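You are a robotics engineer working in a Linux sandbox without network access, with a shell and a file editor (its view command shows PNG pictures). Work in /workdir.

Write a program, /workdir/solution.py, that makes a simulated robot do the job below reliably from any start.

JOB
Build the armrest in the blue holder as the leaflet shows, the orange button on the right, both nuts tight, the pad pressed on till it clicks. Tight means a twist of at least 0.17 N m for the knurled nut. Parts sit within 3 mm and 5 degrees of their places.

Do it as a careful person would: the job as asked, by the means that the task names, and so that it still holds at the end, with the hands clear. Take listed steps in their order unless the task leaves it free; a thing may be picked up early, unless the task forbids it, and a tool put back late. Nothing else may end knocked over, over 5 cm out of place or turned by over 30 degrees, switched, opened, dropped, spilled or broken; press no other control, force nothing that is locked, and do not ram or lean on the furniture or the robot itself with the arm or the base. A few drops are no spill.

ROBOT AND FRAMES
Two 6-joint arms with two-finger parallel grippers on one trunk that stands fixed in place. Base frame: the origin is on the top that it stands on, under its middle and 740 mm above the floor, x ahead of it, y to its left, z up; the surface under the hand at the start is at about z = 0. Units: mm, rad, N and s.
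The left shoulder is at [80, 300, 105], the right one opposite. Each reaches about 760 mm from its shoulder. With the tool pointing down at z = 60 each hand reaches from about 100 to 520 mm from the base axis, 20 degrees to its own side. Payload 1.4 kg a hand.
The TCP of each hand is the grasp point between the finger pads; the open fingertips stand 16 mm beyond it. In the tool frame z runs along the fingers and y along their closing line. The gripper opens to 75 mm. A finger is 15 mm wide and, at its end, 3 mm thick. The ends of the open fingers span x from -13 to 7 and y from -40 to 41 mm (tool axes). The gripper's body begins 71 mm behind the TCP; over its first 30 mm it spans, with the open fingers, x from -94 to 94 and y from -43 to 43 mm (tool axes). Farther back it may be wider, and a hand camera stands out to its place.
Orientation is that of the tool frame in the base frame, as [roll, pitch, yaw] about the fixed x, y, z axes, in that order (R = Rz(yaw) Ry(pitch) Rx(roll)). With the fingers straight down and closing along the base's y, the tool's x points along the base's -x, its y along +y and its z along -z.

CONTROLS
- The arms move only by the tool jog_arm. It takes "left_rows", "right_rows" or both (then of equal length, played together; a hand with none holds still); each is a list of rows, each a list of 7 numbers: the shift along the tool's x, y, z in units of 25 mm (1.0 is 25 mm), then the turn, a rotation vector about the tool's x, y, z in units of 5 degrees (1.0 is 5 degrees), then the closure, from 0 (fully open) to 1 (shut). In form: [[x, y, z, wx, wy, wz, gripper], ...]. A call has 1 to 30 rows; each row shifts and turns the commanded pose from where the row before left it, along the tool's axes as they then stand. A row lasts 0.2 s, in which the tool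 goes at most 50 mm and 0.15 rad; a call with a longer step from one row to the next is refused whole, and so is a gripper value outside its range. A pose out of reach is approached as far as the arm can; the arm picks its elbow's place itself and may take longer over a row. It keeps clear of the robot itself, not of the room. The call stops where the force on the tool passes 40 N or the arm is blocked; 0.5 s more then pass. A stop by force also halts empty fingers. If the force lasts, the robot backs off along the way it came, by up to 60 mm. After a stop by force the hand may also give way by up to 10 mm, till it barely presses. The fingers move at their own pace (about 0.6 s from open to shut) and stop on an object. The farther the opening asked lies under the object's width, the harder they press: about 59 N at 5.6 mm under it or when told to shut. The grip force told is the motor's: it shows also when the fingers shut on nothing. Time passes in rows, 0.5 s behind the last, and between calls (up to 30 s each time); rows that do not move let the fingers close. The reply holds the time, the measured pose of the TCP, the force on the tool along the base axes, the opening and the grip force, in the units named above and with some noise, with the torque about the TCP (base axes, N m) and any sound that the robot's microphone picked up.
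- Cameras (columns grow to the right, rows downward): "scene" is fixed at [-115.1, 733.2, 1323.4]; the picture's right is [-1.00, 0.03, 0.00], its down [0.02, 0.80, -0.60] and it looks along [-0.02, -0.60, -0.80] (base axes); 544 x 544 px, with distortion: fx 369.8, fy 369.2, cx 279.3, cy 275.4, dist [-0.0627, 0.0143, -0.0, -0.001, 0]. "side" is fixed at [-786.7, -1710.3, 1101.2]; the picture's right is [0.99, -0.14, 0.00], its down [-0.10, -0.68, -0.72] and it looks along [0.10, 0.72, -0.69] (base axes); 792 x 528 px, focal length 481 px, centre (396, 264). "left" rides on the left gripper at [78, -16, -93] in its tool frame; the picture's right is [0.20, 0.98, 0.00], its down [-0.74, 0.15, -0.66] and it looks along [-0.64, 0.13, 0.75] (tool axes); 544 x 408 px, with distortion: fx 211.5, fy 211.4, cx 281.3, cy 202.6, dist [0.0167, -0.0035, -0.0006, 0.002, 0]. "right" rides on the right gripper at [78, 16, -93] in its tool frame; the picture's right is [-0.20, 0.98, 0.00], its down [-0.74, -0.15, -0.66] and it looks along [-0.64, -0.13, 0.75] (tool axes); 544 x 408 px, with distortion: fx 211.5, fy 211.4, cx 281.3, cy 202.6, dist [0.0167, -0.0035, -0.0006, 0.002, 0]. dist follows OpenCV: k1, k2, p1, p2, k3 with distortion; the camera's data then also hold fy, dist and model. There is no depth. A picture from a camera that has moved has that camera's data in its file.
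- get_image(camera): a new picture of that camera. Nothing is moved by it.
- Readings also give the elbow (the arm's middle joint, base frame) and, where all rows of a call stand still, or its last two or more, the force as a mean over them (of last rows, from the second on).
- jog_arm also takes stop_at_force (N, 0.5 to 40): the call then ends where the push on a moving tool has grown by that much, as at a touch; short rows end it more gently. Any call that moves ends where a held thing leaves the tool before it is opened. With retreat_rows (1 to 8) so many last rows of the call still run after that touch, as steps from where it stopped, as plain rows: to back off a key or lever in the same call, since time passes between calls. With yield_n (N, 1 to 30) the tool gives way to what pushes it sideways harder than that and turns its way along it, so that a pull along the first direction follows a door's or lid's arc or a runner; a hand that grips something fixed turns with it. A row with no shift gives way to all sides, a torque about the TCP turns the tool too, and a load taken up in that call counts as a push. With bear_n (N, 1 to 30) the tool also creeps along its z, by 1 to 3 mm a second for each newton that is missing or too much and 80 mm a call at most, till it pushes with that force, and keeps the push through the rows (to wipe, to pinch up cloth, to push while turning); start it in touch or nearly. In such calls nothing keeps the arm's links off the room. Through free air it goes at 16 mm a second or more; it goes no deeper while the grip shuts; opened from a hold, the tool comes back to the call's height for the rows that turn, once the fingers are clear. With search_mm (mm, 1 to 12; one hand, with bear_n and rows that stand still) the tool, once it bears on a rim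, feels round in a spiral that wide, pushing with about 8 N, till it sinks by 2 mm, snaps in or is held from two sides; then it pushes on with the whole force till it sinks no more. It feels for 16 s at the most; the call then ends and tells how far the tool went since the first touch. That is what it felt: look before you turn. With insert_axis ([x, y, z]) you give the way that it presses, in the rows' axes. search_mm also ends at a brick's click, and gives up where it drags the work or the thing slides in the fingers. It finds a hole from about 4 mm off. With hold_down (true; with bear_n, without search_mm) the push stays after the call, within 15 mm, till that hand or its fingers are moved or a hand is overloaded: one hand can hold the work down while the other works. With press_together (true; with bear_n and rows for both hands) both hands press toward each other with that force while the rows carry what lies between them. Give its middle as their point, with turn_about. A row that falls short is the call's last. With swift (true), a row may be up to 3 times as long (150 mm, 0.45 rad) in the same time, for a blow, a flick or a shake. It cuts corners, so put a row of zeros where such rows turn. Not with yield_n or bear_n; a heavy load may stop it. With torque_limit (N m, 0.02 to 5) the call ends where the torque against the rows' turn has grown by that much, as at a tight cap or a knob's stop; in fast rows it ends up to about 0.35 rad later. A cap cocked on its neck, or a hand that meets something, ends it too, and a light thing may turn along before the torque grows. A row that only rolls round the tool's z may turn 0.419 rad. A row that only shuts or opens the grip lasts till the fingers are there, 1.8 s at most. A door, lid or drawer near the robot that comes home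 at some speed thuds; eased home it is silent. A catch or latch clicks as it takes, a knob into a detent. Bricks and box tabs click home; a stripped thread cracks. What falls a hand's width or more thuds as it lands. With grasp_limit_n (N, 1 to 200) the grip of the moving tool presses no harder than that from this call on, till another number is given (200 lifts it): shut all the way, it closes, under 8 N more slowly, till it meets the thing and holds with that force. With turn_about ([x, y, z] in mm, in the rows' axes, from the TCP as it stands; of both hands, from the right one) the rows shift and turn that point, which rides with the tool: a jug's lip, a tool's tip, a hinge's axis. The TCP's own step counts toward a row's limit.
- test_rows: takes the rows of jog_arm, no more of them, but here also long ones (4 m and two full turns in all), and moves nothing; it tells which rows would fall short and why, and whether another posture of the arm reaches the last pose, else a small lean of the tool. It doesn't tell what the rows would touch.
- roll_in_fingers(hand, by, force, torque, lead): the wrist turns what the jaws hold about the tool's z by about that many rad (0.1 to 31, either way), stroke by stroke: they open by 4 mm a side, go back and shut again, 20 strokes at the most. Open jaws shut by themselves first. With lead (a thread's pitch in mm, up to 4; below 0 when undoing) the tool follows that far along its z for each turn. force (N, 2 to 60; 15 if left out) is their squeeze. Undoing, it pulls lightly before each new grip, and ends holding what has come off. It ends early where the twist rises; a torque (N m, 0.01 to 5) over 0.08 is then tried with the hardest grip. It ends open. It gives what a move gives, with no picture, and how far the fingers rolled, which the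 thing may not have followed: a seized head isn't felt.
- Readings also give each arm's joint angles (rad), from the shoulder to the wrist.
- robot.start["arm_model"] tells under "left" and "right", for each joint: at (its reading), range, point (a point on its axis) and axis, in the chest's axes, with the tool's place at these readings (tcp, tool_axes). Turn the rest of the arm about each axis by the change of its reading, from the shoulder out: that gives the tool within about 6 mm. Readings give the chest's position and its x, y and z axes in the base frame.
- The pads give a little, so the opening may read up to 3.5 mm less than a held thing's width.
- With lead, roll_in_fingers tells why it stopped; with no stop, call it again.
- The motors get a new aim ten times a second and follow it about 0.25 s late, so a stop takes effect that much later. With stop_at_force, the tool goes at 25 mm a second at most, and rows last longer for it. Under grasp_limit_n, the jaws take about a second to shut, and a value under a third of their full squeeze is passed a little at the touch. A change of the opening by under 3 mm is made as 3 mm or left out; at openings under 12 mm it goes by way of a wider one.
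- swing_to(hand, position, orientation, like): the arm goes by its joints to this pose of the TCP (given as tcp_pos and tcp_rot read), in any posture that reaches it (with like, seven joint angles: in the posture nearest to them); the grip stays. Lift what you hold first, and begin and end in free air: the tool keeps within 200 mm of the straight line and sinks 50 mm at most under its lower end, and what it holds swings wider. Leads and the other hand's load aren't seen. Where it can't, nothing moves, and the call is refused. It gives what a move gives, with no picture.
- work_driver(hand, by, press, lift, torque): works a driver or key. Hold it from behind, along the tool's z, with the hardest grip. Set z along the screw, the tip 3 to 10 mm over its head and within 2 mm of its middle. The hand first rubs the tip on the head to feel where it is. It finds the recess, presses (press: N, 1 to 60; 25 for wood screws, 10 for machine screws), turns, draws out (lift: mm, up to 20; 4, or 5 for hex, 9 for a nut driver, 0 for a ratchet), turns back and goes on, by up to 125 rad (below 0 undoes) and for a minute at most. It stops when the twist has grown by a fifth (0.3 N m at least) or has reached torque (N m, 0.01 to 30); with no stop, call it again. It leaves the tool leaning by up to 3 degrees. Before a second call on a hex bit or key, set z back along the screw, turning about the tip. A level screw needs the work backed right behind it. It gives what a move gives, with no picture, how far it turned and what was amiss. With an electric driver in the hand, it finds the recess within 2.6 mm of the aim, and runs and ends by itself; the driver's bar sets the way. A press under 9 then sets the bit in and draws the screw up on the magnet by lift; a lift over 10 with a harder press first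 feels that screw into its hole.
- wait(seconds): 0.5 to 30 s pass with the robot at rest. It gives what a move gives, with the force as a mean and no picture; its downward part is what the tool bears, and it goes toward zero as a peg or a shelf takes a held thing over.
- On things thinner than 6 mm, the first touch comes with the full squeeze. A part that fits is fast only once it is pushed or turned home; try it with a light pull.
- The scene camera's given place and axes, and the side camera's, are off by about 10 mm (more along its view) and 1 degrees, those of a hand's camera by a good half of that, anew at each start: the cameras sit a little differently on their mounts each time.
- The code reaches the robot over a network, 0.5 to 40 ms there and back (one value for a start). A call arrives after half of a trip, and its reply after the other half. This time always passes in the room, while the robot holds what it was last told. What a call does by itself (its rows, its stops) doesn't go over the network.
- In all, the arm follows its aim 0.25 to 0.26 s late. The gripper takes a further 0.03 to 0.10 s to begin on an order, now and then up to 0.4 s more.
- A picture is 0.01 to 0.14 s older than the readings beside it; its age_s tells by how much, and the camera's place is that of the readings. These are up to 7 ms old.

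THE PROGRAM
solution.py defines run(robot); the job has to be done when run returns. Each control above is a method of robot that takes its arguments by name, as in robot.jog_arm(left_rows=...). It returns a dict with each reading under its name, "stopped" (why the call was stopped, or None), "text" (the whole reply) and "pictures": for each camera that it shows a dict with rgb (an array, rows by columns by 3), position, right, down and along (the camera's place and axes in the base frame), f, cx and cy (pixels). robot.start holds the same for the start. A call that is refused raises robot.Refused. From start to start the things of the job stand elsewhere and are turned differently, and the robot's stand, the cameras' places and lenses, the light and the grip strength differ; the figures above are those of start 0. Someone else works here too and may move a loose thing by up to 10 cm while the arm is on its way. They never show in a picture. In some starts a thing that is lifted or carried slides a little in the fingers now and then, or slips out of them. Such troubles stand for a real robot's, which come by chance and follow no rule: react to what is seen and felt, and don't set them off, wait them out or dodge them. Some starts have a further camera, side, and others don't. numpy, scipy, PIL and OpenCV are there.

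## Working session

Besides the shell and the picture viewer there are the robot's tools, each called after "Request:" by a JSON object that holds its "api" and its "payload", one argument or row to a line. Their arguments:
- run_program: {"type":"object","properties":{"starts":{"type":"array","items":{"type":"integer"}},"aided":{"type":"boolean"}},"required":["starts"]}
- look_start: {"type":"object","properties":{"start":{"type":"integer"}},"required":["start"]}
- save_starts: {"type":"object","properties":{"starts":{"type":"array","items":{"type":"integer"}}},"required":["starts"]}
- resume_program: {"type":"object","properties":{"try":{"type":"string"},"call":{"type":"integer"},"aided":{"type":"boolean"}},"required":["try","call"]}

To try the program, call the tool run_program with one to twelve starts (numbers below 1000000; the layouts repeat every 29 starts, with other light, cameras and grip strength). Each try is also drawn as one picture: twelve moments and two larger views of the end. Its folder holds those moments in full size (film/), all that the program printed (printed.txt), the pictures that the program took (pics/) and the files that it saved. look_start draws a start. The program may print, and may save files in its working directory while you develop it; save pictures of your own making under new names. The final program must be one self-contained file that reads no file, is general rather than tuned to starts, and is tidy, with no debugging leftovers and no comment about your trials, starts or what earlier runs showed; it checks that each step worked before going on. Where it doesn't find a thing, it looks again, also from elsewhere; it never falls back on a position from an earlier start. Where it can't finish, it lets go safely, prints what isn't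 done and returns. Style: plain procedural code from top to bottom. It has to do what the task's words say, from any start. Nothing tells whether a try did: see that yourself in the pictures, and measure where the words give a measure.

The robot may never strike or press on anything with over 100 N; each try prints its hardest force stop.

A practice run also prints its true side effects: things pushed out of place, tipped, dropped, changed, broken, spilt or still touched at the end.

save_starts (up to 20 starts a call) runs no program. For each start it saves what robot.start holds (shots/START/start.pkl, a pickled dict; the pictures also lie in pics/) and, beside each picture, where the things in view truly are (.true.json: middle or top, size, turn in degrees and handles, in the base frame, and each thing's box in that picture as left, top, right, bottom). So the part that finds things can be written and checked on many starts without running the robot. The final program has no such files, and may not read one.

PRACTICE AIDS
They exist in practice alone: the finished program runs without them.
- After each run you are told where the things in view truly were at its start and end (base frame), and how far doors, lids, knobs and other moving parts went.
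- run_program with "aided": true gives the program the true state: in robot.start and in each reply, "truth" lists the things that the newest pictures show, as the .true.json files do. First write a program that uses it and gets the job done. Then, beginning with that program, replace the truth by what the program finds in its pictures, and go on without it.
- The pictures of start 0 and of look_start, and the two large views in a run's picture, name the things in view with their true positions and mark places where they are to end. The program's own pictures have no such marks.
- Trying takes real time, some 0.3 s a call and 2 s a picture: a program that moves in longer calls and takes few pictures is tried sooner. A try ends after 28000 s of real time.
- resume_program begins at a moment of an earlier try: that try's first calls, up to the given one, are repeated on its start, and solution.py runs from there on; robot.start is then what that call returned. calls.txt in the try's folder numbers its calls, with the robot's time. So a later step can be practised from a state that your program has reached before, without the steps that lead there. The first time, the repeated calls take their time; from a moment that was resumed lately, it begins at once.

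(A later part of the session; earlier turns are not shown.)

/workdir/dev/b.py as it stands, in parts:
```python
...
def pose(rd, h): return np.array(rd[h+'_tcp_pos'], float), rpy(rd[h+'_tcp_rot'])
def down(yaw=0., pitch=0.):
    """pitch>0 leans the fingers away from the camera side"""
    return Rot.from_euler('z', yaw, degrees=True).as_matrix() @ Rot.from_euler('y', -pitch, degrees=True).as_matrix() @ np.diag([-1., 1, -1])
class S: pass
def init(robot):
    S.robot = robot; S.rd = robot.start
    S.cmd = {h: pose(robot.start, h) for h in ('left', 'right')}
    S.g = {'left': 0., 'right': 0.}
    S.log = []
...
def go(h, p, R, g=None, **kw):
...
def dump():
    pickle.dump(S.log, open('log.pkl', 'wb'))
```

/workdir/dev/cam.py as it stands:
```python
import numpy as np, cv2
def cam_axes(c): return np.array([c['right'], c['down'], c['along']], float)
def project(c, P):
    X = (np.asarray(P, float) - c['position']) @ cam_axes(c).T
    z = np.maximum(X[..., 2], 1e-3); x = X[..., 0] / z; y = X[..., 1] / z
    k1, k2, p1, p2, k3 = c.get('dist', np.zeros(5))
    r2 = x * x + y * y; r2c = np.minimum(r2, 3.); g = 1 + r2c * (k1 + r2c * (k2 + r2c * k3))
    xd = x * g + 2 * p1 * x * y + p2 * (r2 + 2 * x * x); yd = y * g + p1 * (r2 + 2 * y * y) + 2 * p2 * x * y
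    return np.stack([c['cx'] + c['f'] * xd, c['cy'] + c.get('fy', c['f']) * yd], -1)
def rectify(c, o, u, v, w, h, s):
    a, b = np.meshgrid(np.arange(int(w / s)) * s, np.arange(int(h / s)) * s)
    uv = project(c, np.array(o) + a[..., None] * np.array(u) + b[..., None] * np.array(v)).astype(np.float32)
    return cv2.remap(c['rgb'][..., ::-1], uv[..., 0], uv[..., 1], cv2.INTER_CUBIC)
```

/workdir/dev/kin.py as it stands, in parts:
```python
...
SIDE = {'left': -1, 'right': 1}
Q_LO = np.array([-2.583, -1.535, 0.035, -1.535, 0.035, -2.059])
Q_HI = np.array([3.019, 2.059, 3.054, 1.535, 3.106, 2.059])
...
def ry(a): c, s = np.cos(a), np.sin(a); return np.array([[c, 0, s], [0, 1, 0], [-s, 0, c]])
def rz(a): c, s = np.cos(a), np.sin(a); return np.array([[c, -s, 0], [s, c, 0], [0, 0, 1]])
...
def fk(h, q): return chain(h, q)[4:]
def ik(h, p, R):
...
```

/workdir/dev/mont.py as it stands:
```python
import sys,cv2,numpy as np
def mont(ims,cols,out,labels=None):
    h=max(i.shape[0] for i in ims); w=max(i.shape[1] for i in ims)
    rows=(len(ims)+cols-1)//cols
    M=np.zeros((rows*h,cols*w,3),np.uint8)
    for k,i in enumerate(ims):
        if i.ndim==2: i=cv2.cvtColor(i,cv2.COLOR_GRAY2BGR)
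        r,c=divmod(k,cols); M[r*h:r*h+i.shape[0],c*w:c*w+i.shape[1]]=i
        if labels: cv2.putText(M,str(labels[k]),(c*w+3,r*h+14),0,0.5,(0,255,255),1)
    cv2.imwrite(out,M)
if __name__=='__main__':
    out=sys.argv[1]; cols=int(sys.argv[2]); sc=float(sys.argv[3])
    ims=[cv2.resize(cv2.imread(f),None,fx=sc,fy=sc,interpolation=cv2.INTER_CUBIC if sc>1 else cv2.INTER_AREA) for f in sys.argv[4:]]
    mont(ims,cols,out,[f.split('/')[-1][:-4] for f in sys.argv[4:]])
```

View /workdir/view/a.png

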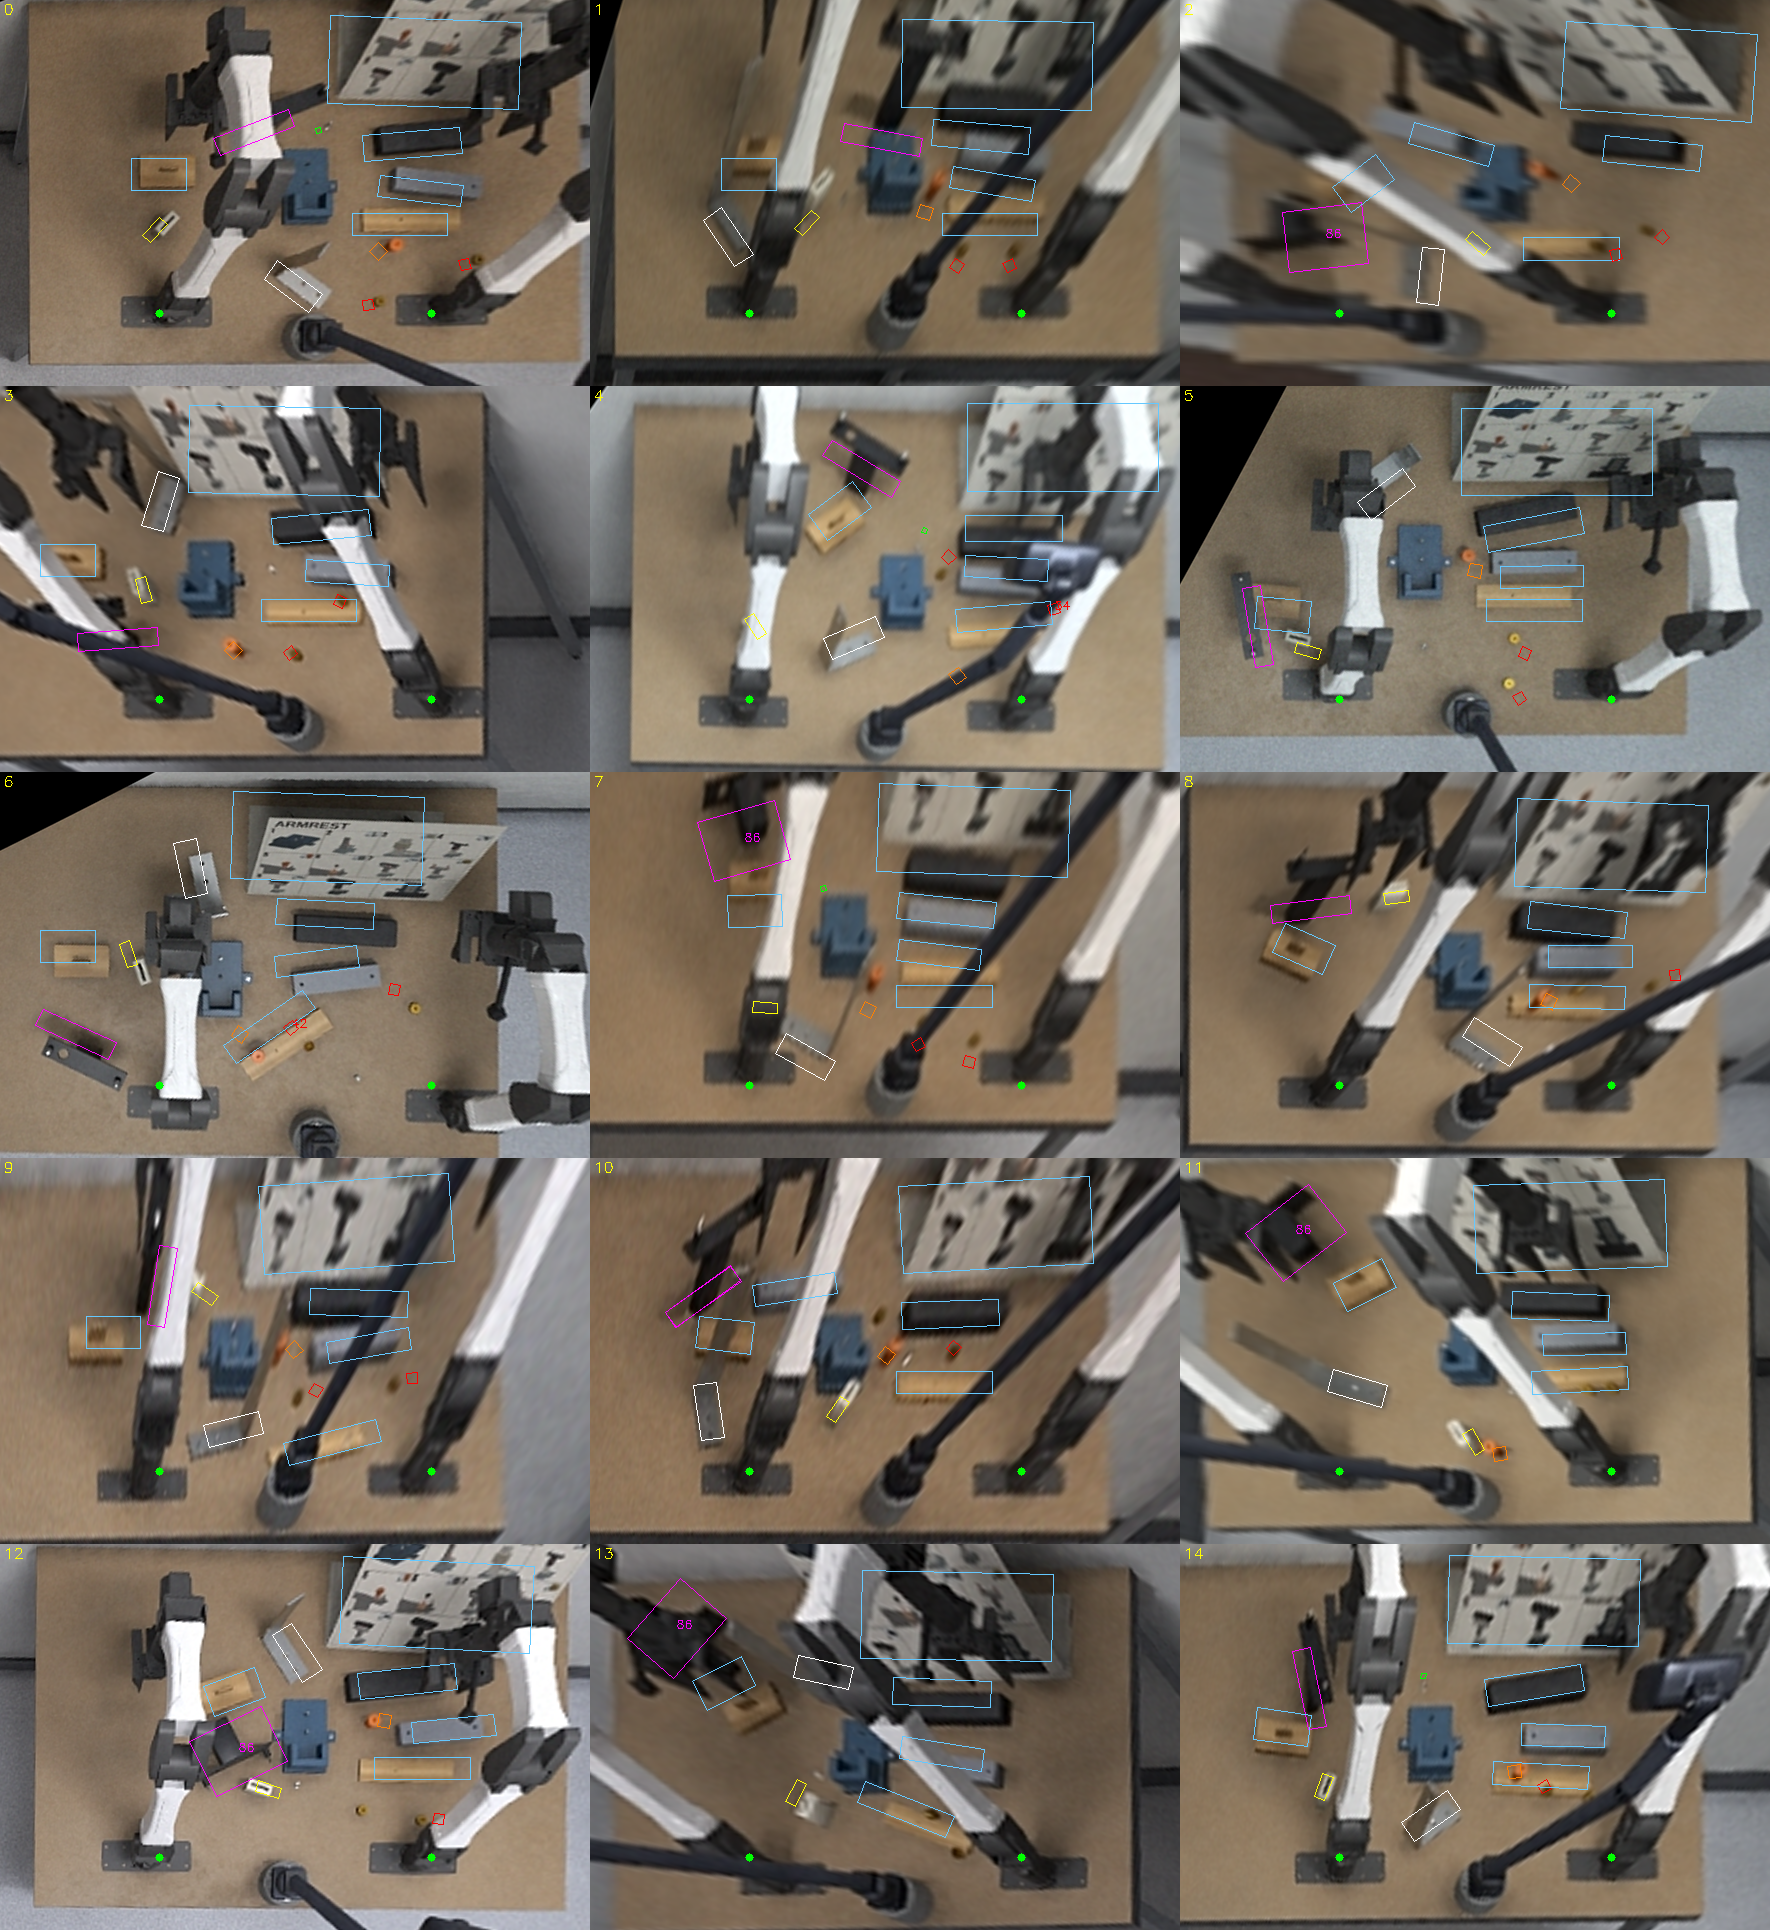

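View /workdir/view/b.png

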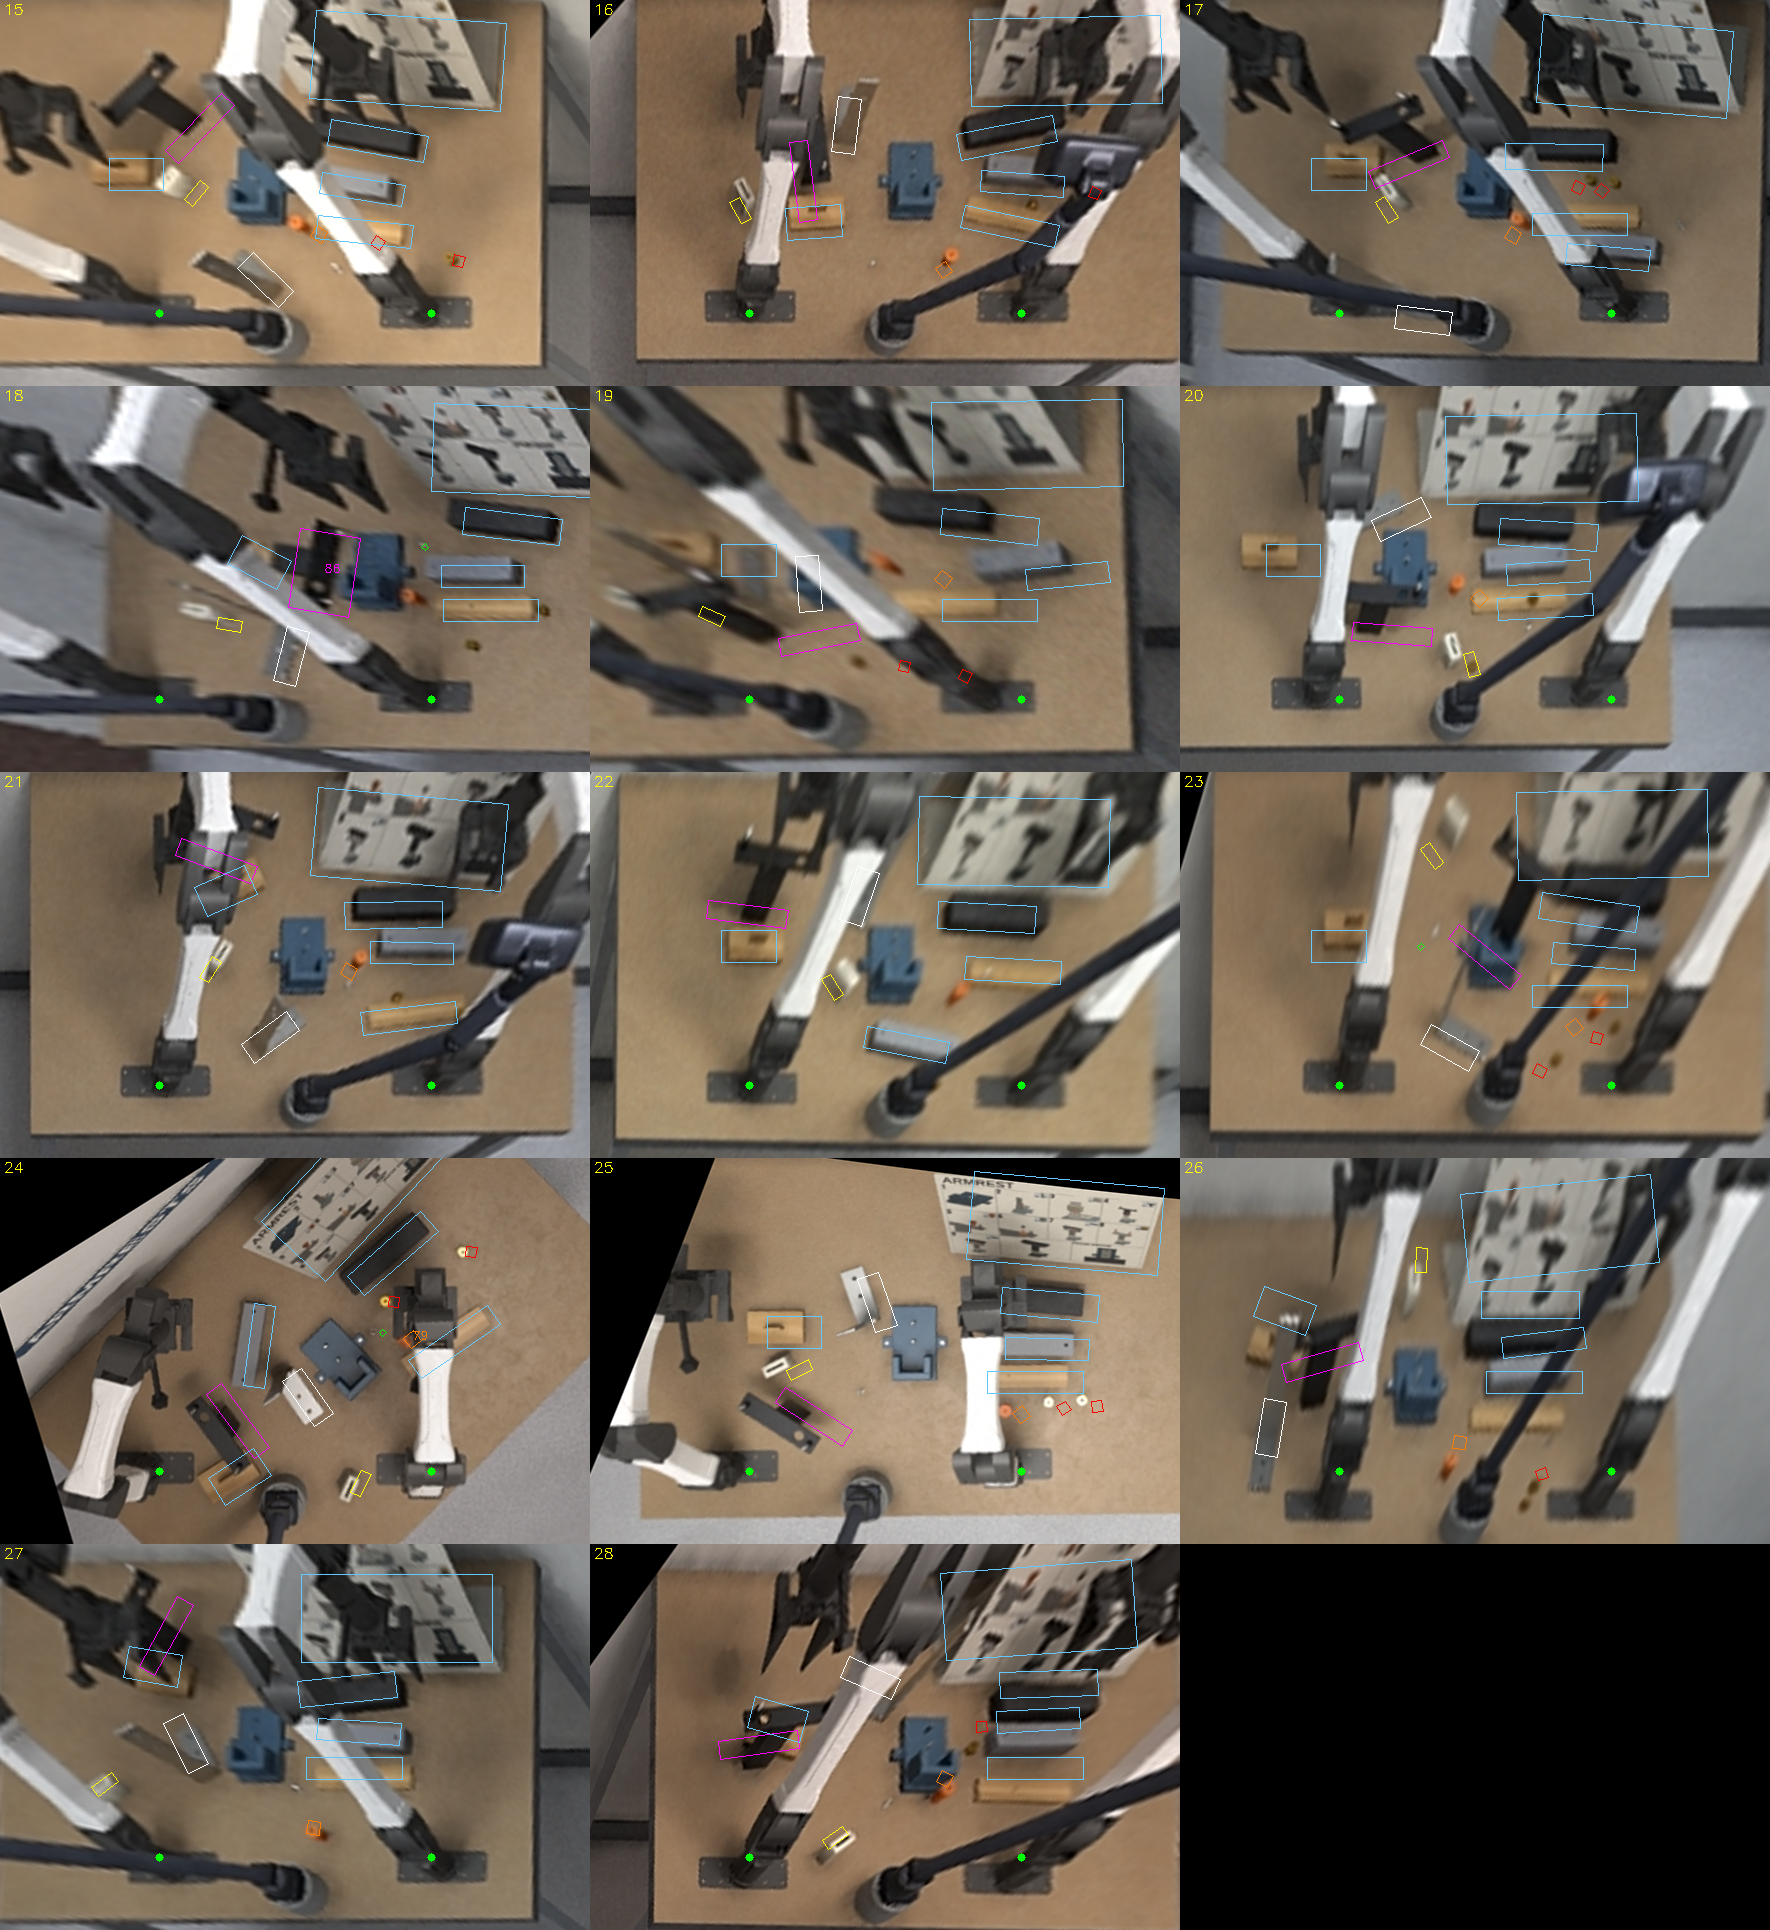

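```bash
cd /workdir; cat >> dev/base0.py <<'E'
def jrows(h, qs, g=None):
    rows = []; p0, R0 = S.cmd[h]; g = S.g[h] if g is None else g
    for q in qs:
        p, R = fk(h, q)
        rows.append(list(R0.T @ (p - p0) / 25) + list(np.degrees(Rot.from_matrix(R0.T @ R).as_rotvec()) / 5) + [g]); p0, R0 = p, R
    S.cmd[h] = (p0, R0); S.g[h] = g
    return rows
def joints(h, rd=None): return np.array((rd or S.rd)[h + '_joint angles'])[[0, 1, 3, 4, 5, 6]]
def gj(h, p, R=None, g=None, hold=2):
    q1 = np.array(p) if R is None else ik(h, p, R)
    if q1 is None or min((q1 - Q_LO).min(), (Q_HI - q1).min()) < 0: print('UNREACH', p, q1); return False
    q0 = ik(h, *S.cmd[h]); n = 1
    while True:
        qs = [q0 + (q1 - q0) * i / n for i in range(n + 1)]; P = [fk(h, q) for q in qs]
        if all(np.linalg.norm(a[0] - b[0]) < 35 and Rot.from_matrix(a[1].T @ b[1]).magnitude() < .13 for a, b in zip(P, P[1:])): break
        n += 1
    rows = jrows(h, qs[1:] + [q1] * hold, g)
    for i in range(0, len(rows), 30):
        S.rd = S.robot.jog_arm(**{h + '_rows': rows[i:i + 30]})
        if S.rd['stopped'] or 'reach' in S.rd['text']: print(S.rd['text'])
    S.log.append(dict(kind='move', h=h, q=q1, rd=S.rd))
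    return True
def snap(c):
    r = S.robot.get_image(camera=c)
    S.log.append(dict(kind='pic', c=c, pic=r['pictures'][c], rd=S.rd))
    return r
E
cat dev/kin.py dev/base0.py > solution.py; cat >> solution.py <<'E'
def run(robot):
    init(robot)
    go('right', [380, -293, 200], down(0,30))
    go('left', [380, 293, 200], down(0,30))
    gj('right', [330,-200,330], down(0,90))
    for g in (0,1):
      for roll in (0, 90, -90):
        gj('right', [450,-150,330], down(0,90)@rz(np.radians(roll)), g=g)
        gj('left', [380, 60, 400], down(-90,100))
        snap('left')
    gj('left', [380, 160, 400], down(-90,100))
    for g in (0,1):
        gj('right', [330,-130,330], down(90,90), g=g)
        gj('left', [330, 20, 400], down(-90,100))
        snap('left')
    dump()
E
cd dev; cat kin.py base0.py > b.py; python3 -c "
from b import *
print(ik('right', [330,-200,330], down(0,90)),ik('right',[450,-150,330], down(0,90)@rz(1.57)),ik('left', [380, 60, 400], down(-90,100)),ik('right', [330,-130,330], down(90,90)),ik('left', [330, 20, 400], down(-90,100)),ik('left', [380, 160, 400], down(-90,100)),sep='\n')"
```

```text
[ 7.67477175e-01 -7.92267625e-01  2.26537125e+00  9.76926975e-02
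  2.33827350e+00  2.14225379e-16]
[ 0.44259529 -0.38005947  2.2709032  -0.3200474   2.01339161  1.57      ]
[ 0.2109896  -0.00598833  1.82572085 -0.94873644  0.27299098  0.68127279]
[ 1.35176951e-02 -2.90831918e-01  2.03798133e+00 -1.76353081e-01
  1.35176951e-02 -1.64252174e-14]
[ 0.38221884 -0.18087108  1.91992314 -0.60986806  0.41839216  0.4077626 ]
[-0.09800776  0.32885787  1.50237762 -2.33786368  0.19992366  2.0860059 ]
```

```bash
cd /workdir; cat >> dev/base0.py <<'E'
CAM = {'left': np.array([78., -16, -93]), 'right': np.array([78., 16, -93])}
def look_pose(h, T, d, yaw, pitch, roll=0, off=15):
    R = down(yaw, pitch) @ rz(np.radians(roll))
    v = ry(np.radians(-off)) @ [0, 0, 1.]
    return np.array(T, float) - R @ (CAM[h] + d * v), R
E
cat dev/kin.py dev/base0.py > solution.py; cat >> solution.py <<'E'
def run(robot):
    init(robot)
    go('right', [380, -293, 200], down(0,30))
    go('left', [380, 293, 200], down(0,30))
    gj('right', [330,-200,380], down(0,90))
    gj('left', [330,250,380], down(0,90))
    for g in (0,1):
      for roll in (0, 90, -90):
        gj('right', [520,-130,380], down(0,90)@rz(np.radians(roll)), g=g)
        gj('left', *look_pose('left',[440,-130,380],250,-65,90))
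        snap('left')
    gj('left', [330,250,380], down(0,90))
    for g in (0,1):
        gj('right', [330,-80,380], down(70,90), g=g)
        gj('left', *look_pose('left',[330,-80,380],220,-65,90))
        snap('left')
    dump()
E
cd dev; cat kin.py base0.py > b.py; python3 -c "
from b import *
print(look_pose('left',[440,-130,380],250,-65,90)[0],ik('left', *look_pose('left',[440,-130,380],250,-65,90)),ik('right', [330,-80,380], down(70,90)),ik('left', *look_pose('left',[330,-80,380],220,-65,90)),sep='\n')"
```

```text
[391.74994952  11.33179251 393.29523872]
[ 4.85376090e-01 -1.53393057e-01  1.67739385e+00  4.67955299e-02
  9.21708403e-01 -1.68479946e-16]
[ 2.90382971e-01 -4.33865747e-01  1.92435686e+00  8.03052182e-02
  6.39448821e-01 -2.98572478e-16]
[ 6.09005734e-01 -4.84995517e-01  1.86005106e+00  1.95740783e-01
  1.04533805e+00 -1.28748629e-16]
```

Request:
{"api": "run_program", "payload": {
  "starts": [0]
}}

```text
start 0: the program ran to its end; ended at 54 s after 29 calls; force stops 0; side effects: none; picture: runs/005_start0/film.png
truly, at the start (base frame, mm): arm bracket middle [119.0, 5.0, 83.0], turned 143.0 degrees; guide sleeve middle [244.0, 309.0, 20.0], turned -43.0 degrees; arm column middle [459.0, 91.0, 68.0], turned 111.0 degrees; height button middle [197.0, -182.0, 19.0], turned 134.0 degrees; button spring middle [463.0, -51.0, 6.0], turned -73.0 degrees; head cover middle [330.0, -275.0, 13.0], turned -97.0 degrees; knurled nut middle [79.0, -160.0, 6.0], turned -83.0 degrees; knurled nut middle [168.0, -373.0, 6.0], turned 104.0 degrees; arm pad middle [432.0, -257.0, 16.0], turned -85.0 degrees; column stand middle [366.0, 300.0, 16.0], turned -90.0 degrees; fittings board middle [256.0, -230.0, 6.0], turned -90.0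 degrees; leaflet middle [612.0, -284.0, 133.0], turned -92.0 degrees
truly, at the end (base frame, mm): arm bracket middle [119.0, 5.0, 83.0], turned 143.0 degrees; guide sleeve middle [244.0, 309.0, 20.0], turned -43.0 degrees; arm column middle [459.0, 91.0, 68.0], turned 111.0 degrees; height button middle [197.0, -182.0, 19.0], turned 134.0 degrees; head cover middle [330.0, -275.0, 13.0], turned -97.0 degrees; knurled nut middle [79.0, -160.0, 6.0], turned -83.0 degrees; knurled nut middle [168.0, -373.0, 6.0], turned 104.0 degrees; arm pad middle [432.0, -257.0, 16.0], turned -85.0 degrees; fittings board middle [256.0, -230.0, 6.0], turned -90.0 degrees; leaflet middle [612.0, -284.0, 133.0], turned -92.0 degrees
right go [ 380. -293.  200.] err [-2.7 -0.6  0.1] [0.4 1.2 0.2] None [4.2, -2.0, 3.5] [] 1.7
left go [380. 293. 200.] err [-3.8 -0.8  2.1] [-0.6  1.  -0.4] None [2.6, 1.9, 4.3] [] 3.2
```

```bash
cd /workdir/dev; python3 - <<'E'
import pickle
from cam import *
from b import *
from mont import mont
L=[x for x in pickle.load(open('../runs/005_start0/log.pkl','rb')) if x['kind']=='pic']
ims=[]
for x in L:
    c=x['pic']; im=cv2.resize(cv2.convertScaleAbs(c['rgb'][...,::-1],alpha=1.4),None,fx=2.2,fy=2.2,interpolation=cv2.INTER_CUBIC)
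    p,R=pose(x['rd'],'right')
    for a in range(-100,101,20):
      for z in range(-200,21,20):
        for P in ([a,0,z],[0,a,z]):
            u=project(c,p+R@P)*2.2+.6
            if a==0 or z==0 or z==-100: cv2.circle(im,tuple(u.astype(int)),2,(0,0,255) if P[0] else (0,255,0),-1)
    ims.append(cv2.rotate(im[:560,200:1080],cv2.ROTATE_180))
mont(ims,2,'../view/a.png')
E
```

```text
(no output)
```

View /workdir/view/a.png

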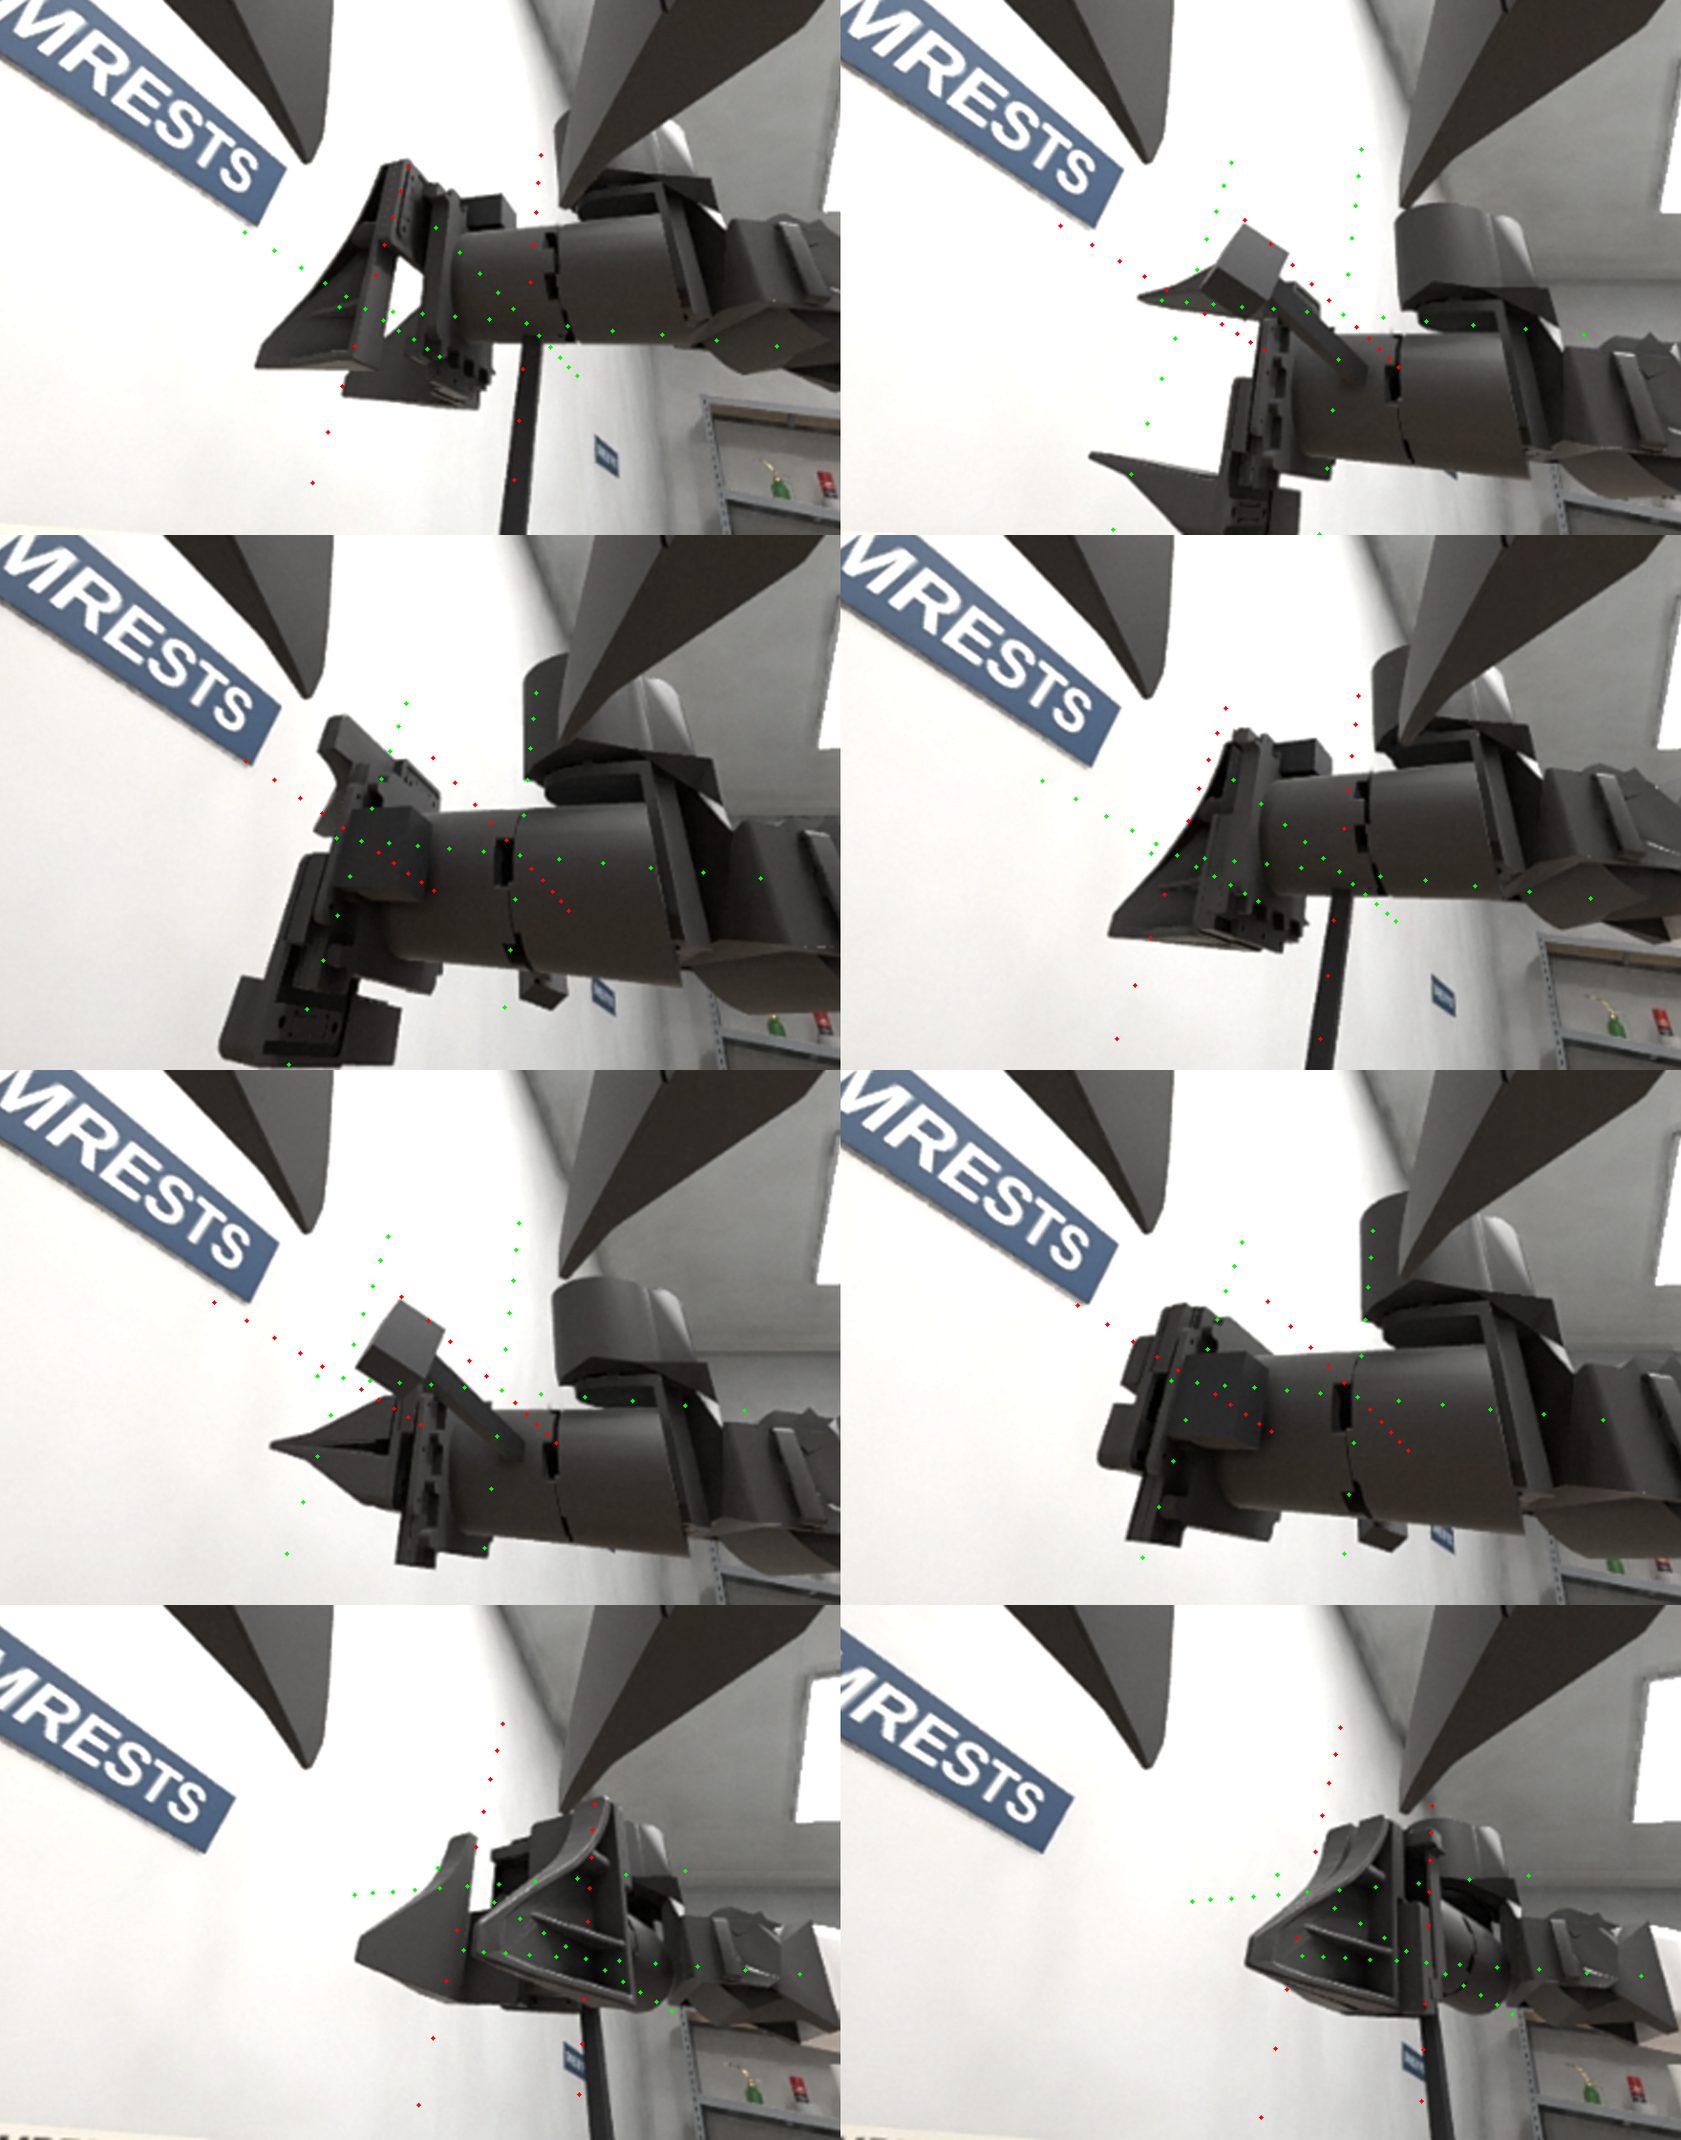

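```bash
cd /workdir; cat dev/kin.py dev/base0.py > solution.py; cat >> solution.py <<'E'
def run(robot):
    init(robot)
    rng=np.random.default_rng(1)
    go('right', [380, -293, 210], down(0,30))
    go('left', [380, 293, 210], down(0,30))
    for h in ('right','left'):
        s=SIDE[h]; o='left' if h=='right' else 'right'
        gj(o,[0,-0.5,1.3,1.3,1.57,0]); gj(o,[-1.2,-0.5,1.3,1.3,1.57,0])
        gj(h,[0,-0.3,1.4,1.4,1.57,0])
        for az in (-.5,-.2,.1,.4,.7,1.0,1.25):
            k=0
            while k<5:
                q=np.array([az+rng.uniform(-.15,.15),rng.uniform(-.9,.7),rng.uniform(1,2.3),rng.uniform(.7,1.5),1.57+rng.uniform(-.5,.5),rng.uniform(-1.2,1.2)])
                p,R=fk(h,q)
                if not(205<p[2]<300 and R[2,2]<-.7 and p[0]<440 and np.hypot(p[0],p[1])>170): continue
                k+=1
                gj(h,q,hold=3); snap(h)
        gj(h,[.5,-0.3,1.3,1.3,1.57,0])
    dump()
E
```

```text
(no output)
```

Request:
{"api": "run_program", "payload": {
  "starts": [0,29]
}}

```text
start 0: the program ran to its end; ended at 214 s after 150 calls; force stops 0; side effects: none; picture: runs/006_start0/film.png
truly, at the start (base frame, mm): arm bracket middle [119.0, 5.0, 83.0], turned 143.0 degrees; guide sleeve middle [244.0, 309.0, 20.0], turned -43.0 degrees; arm column middle [459.0, 91.0, 68.0], turned 111.0 degrees; height button middle [197.0, -182.0, 19.0], turned 134.0 degrees; button spring middle [463.0, -51.0, 6.0], turned -73.0 degrees; head cover middle [330.0, -275.0, 13.0], turned -97.0 degrees; knurled nut middle [79.0, -160.0, 6.0], turned -83.0 degrees; knurled nut middle [168.0, -373.0, 6.0], turned 104.0 degrees; arm pad middle [432.0, -257.0, 16.0], turned -85.0 degrees; column stand middle [366.0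, 300.0, 16.0], turned -90.0 degrees; fittings board middle [256.0, -230.0, 6.0], turned -90.0 degrees; leaflet middle [612.0, -284.0, 133.0], turned -92.0 degrees
truly, at the end (base frame, mm): arm bracket middle [119.0, 5.0, 83.0], turned 143.0 degrees; guide sleeve middle [244.0, 309.0, 20.0], turned -43.0 degrees; arm column middle [459.0, 91.0, 68.0], turned 111.0 degrees; height button middle [197.0, -182.0, 19.0], turned 134.0 degrees; head cover middle [330.0, -275.0, 13.0], turned -97.0 degrees; knurled nut middle [79.0, -160.0, 6.0], turned -83.0 degrees; knurled nut middle [168.0, -373.0, 6.0], turned 104.0 degrees; arm pad middle [432.0, -257.0, 16.0], turned -85.0 degrees; column stand middle [366.0, 300.0, 16.0], turned -90.0 degrees
right go [ 380. -293.  210.] err [-4.5 -0.7  0.9] [0.4 1.3 0.2] None [2.9, -2.0, 5.0] [] 1.6
left go [380. 293. 210.] err [-3.2 -1.2  2.5] [-0.6  0.9 -0.4] None [3.0, 1.3, 4.3] [] 3.1

start 29: the program ran to its end; ended at 219 s after 150 calls; force stops 0; side effects: none; picture: runs/006_start29/film.png
truly, at the start (base frame, mm): arm bracket middle [119.0, 5.0, 83.0], turned 143.0 degrees; guide sleeve middle [244.0, 309.0, 20.0], turned -43.0 degrees; arm column middle [459.0, 91.0, 68.0], turned 111.0 degrees; height button middle [197.0, -182.0, 19.0], turned 134.0 degrees; button spring middle [463.0, -51.0, 6.0], turned -73.0 degrees; head cover middle [330.0, -275.0, 13.0], turned -97.0 degrees; knurled nut middle [79.0, -160.0, 6.0], turned -83.0 degrees; knurled nut middle [168.0, -373.0, 6.0], turned 104.0 degrees; arm pad middle [432.0, -257.0, 16.0], turned -85.0 degrees; column stand middle [366.0, 300.0, 16.0], turned -90.0 degrees; fittings board middle [256.0, -230.0, 6.0], turned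 -90.0 degrees; leaflet middle [612.0, -284.0, 133.0], turned -92.0 degrees
truly, at the end (base frame, mm): arm bracket middle [119.0, 5.0, 83.0], turned 143.0 degrees; guide sleeve middle [244.0, 309.0, 20.0], turned -43.0 degrees; arm column middle [459.0, 91.0, 68.0], turned 111.0 degrees; height button middle [197.0, -182.0, 19.0], turned 134.0 degrees; head cover middle [330.0, -275.0, 13.0], turned -97.0 degrees; knurled nut middle [79.0, -160.0, 6.0], turned -83.0 degrees; knurled nut middle [168.0, -373.0, 6.0], turned 104.0 degrees; arm pad middle [432.0, -257.0, 16.0], turned -85.0 degrees; column stand middle [366.0, 300.0, 16.0], turned -90.0 degrees
right go [ 380. -293.  210.] err [-4.1 -0.1  1. ] [0.6 1.3 0.2] None [3.2, -1.2, 5.2] [] 1.6
left go [380. 293. 210.] err [-3.8  0.7  1.5] [-0.5  1.  -0.2] None [3.0, 1.0, 5.0] [] 3.1
```

```bash
cd /workdir/dev; python3 - <<'E'
import pickle
from cam import *
from b import *
from mont import mont
L=[x for x in pickle.load(open('../runs/006_start0/log.pkl','rb')) if x['kind']=='pic']
mont([cv2.rotate(x['pic']['rgb'][:300,:,::-1],cv2.ROTATE_180) for x in L[2:70:4]],3,'../view/a.png',list(range(2,70,4)))
np.set_printoptions(precision=1,suppress=True,linewidth=150)
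M=[x for x in pickle.load(open('../runs/006_start0/log.pkl','rb')) if x['kind']=='move']
prev={}
for x in M[3:22]:
    h=x['h'];q=ik(h,*pose(x['rd'],h))
    if h in prev: print(np.sign(x['q']-prev[h]),(q-x['q'])*1000, x['rd'][h+'_ft_force'])
    prev[h]=x['q']
E
```

```text
[ 1. -1. -1.  1.  1. -1.] [-10.5   0.3  18.6 -19.3 -13.9  11.5] [-0.7, -2.7, -3.9]
[-1.  1.  1. -1. -1.  1.] [ 10.3  -3.5 -13.1  19.5  17.7 -10.7] [1.2, 1.6, 2.6]
[ 1. -1.  1.  1.  1. -1.] [ -7.2   8.3 -18.6 -12.4 -16.3  14.7] [-0.5, -2.7, 3.0]
[-1.  1. -1.  1. -1. -1.] [  8.2 -10.8  29.8 -19.7  14.7   8.7] [-0.3, 4.1, -5.1]
[ 1. -1. -1. -1.  1.  1.] [ -6.7   1.3  24.5  -9.3 -11.1 -14.5] [-1.5, -2.0, -3.4]
[ 1.  1.  1. -1.  1. -1.] [ -8.7  -7.4 -10.1  17.  -12.2  12. ] [0.3, -1.8, 2.6]
[-1. -1.  1.  1. -1.  1.] [ -1.7  12.5 -11.    3.8  15.9 -14.3] [3.2, -1.8, 3.5]
[ 1.  1. -1. -1. -1. -1.] [ -4.2 -11.5  17.2  13.6  16.4  17.9] [-4.5, 0.3, -4.9]
[ 1. -1.  1.  1.  1.  1.] [ -2.1  11.4 -10.7 -14.3  -4.7  -6.1] [4.2, -2.0, 3.6]
[ 1.  1.  1.  1.  1. -1.] [ -4.9 -16.3  -8.8 -14.6 -14.6  12.9] [-0.3, -0.9, 2.7]
[-1. -1.  1. -1. -1.  1.] [  8.4  15.8 -21.3  22.5  10.5 -10.3] [3.4, 2.5, 5.1]
[ 1. -1.  1. -1. -1. -1.] [ -1.3  14.1 -17.5  16.4  25.6  17.1] [3.9, -1.5, 3.9]
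[-1. -1.  1.  1. -1. -1.] [ 15.4  -2.  -13.4 -13.8  18.3  18.3] [0.7, 3.8, 2.2]
[-1.  1. -1. -1.  1.  1.] [  3.   -9.7  15.8  22.4 -10.9 -13.6] [-3.0, 0.4, -5.7]
[ 1. -1.  1.  1.  1. -1.] [ -8.6   6.9 -13.  -13.  -16.4  12.2] [2.4, -0.9, 3.3]
[-1. -1.  1. -1. -1.  1.] [  6.5   7.9 -14.5  14.1  15.5 -14. ] [0.4, 2.3, 2.9]
[-1.  1. -1.  1.  1. -1.] [  2.8 -15.2  25.9 -16.4  -9.    7.2] [-5.1, 0.0, -5.5]
[ 1. -1.  1. -1.  1. -1.] [ -9.7   9.7  -2.5  15.2 -18.2   9. ] [6.4, 0.8, 4.3]
```

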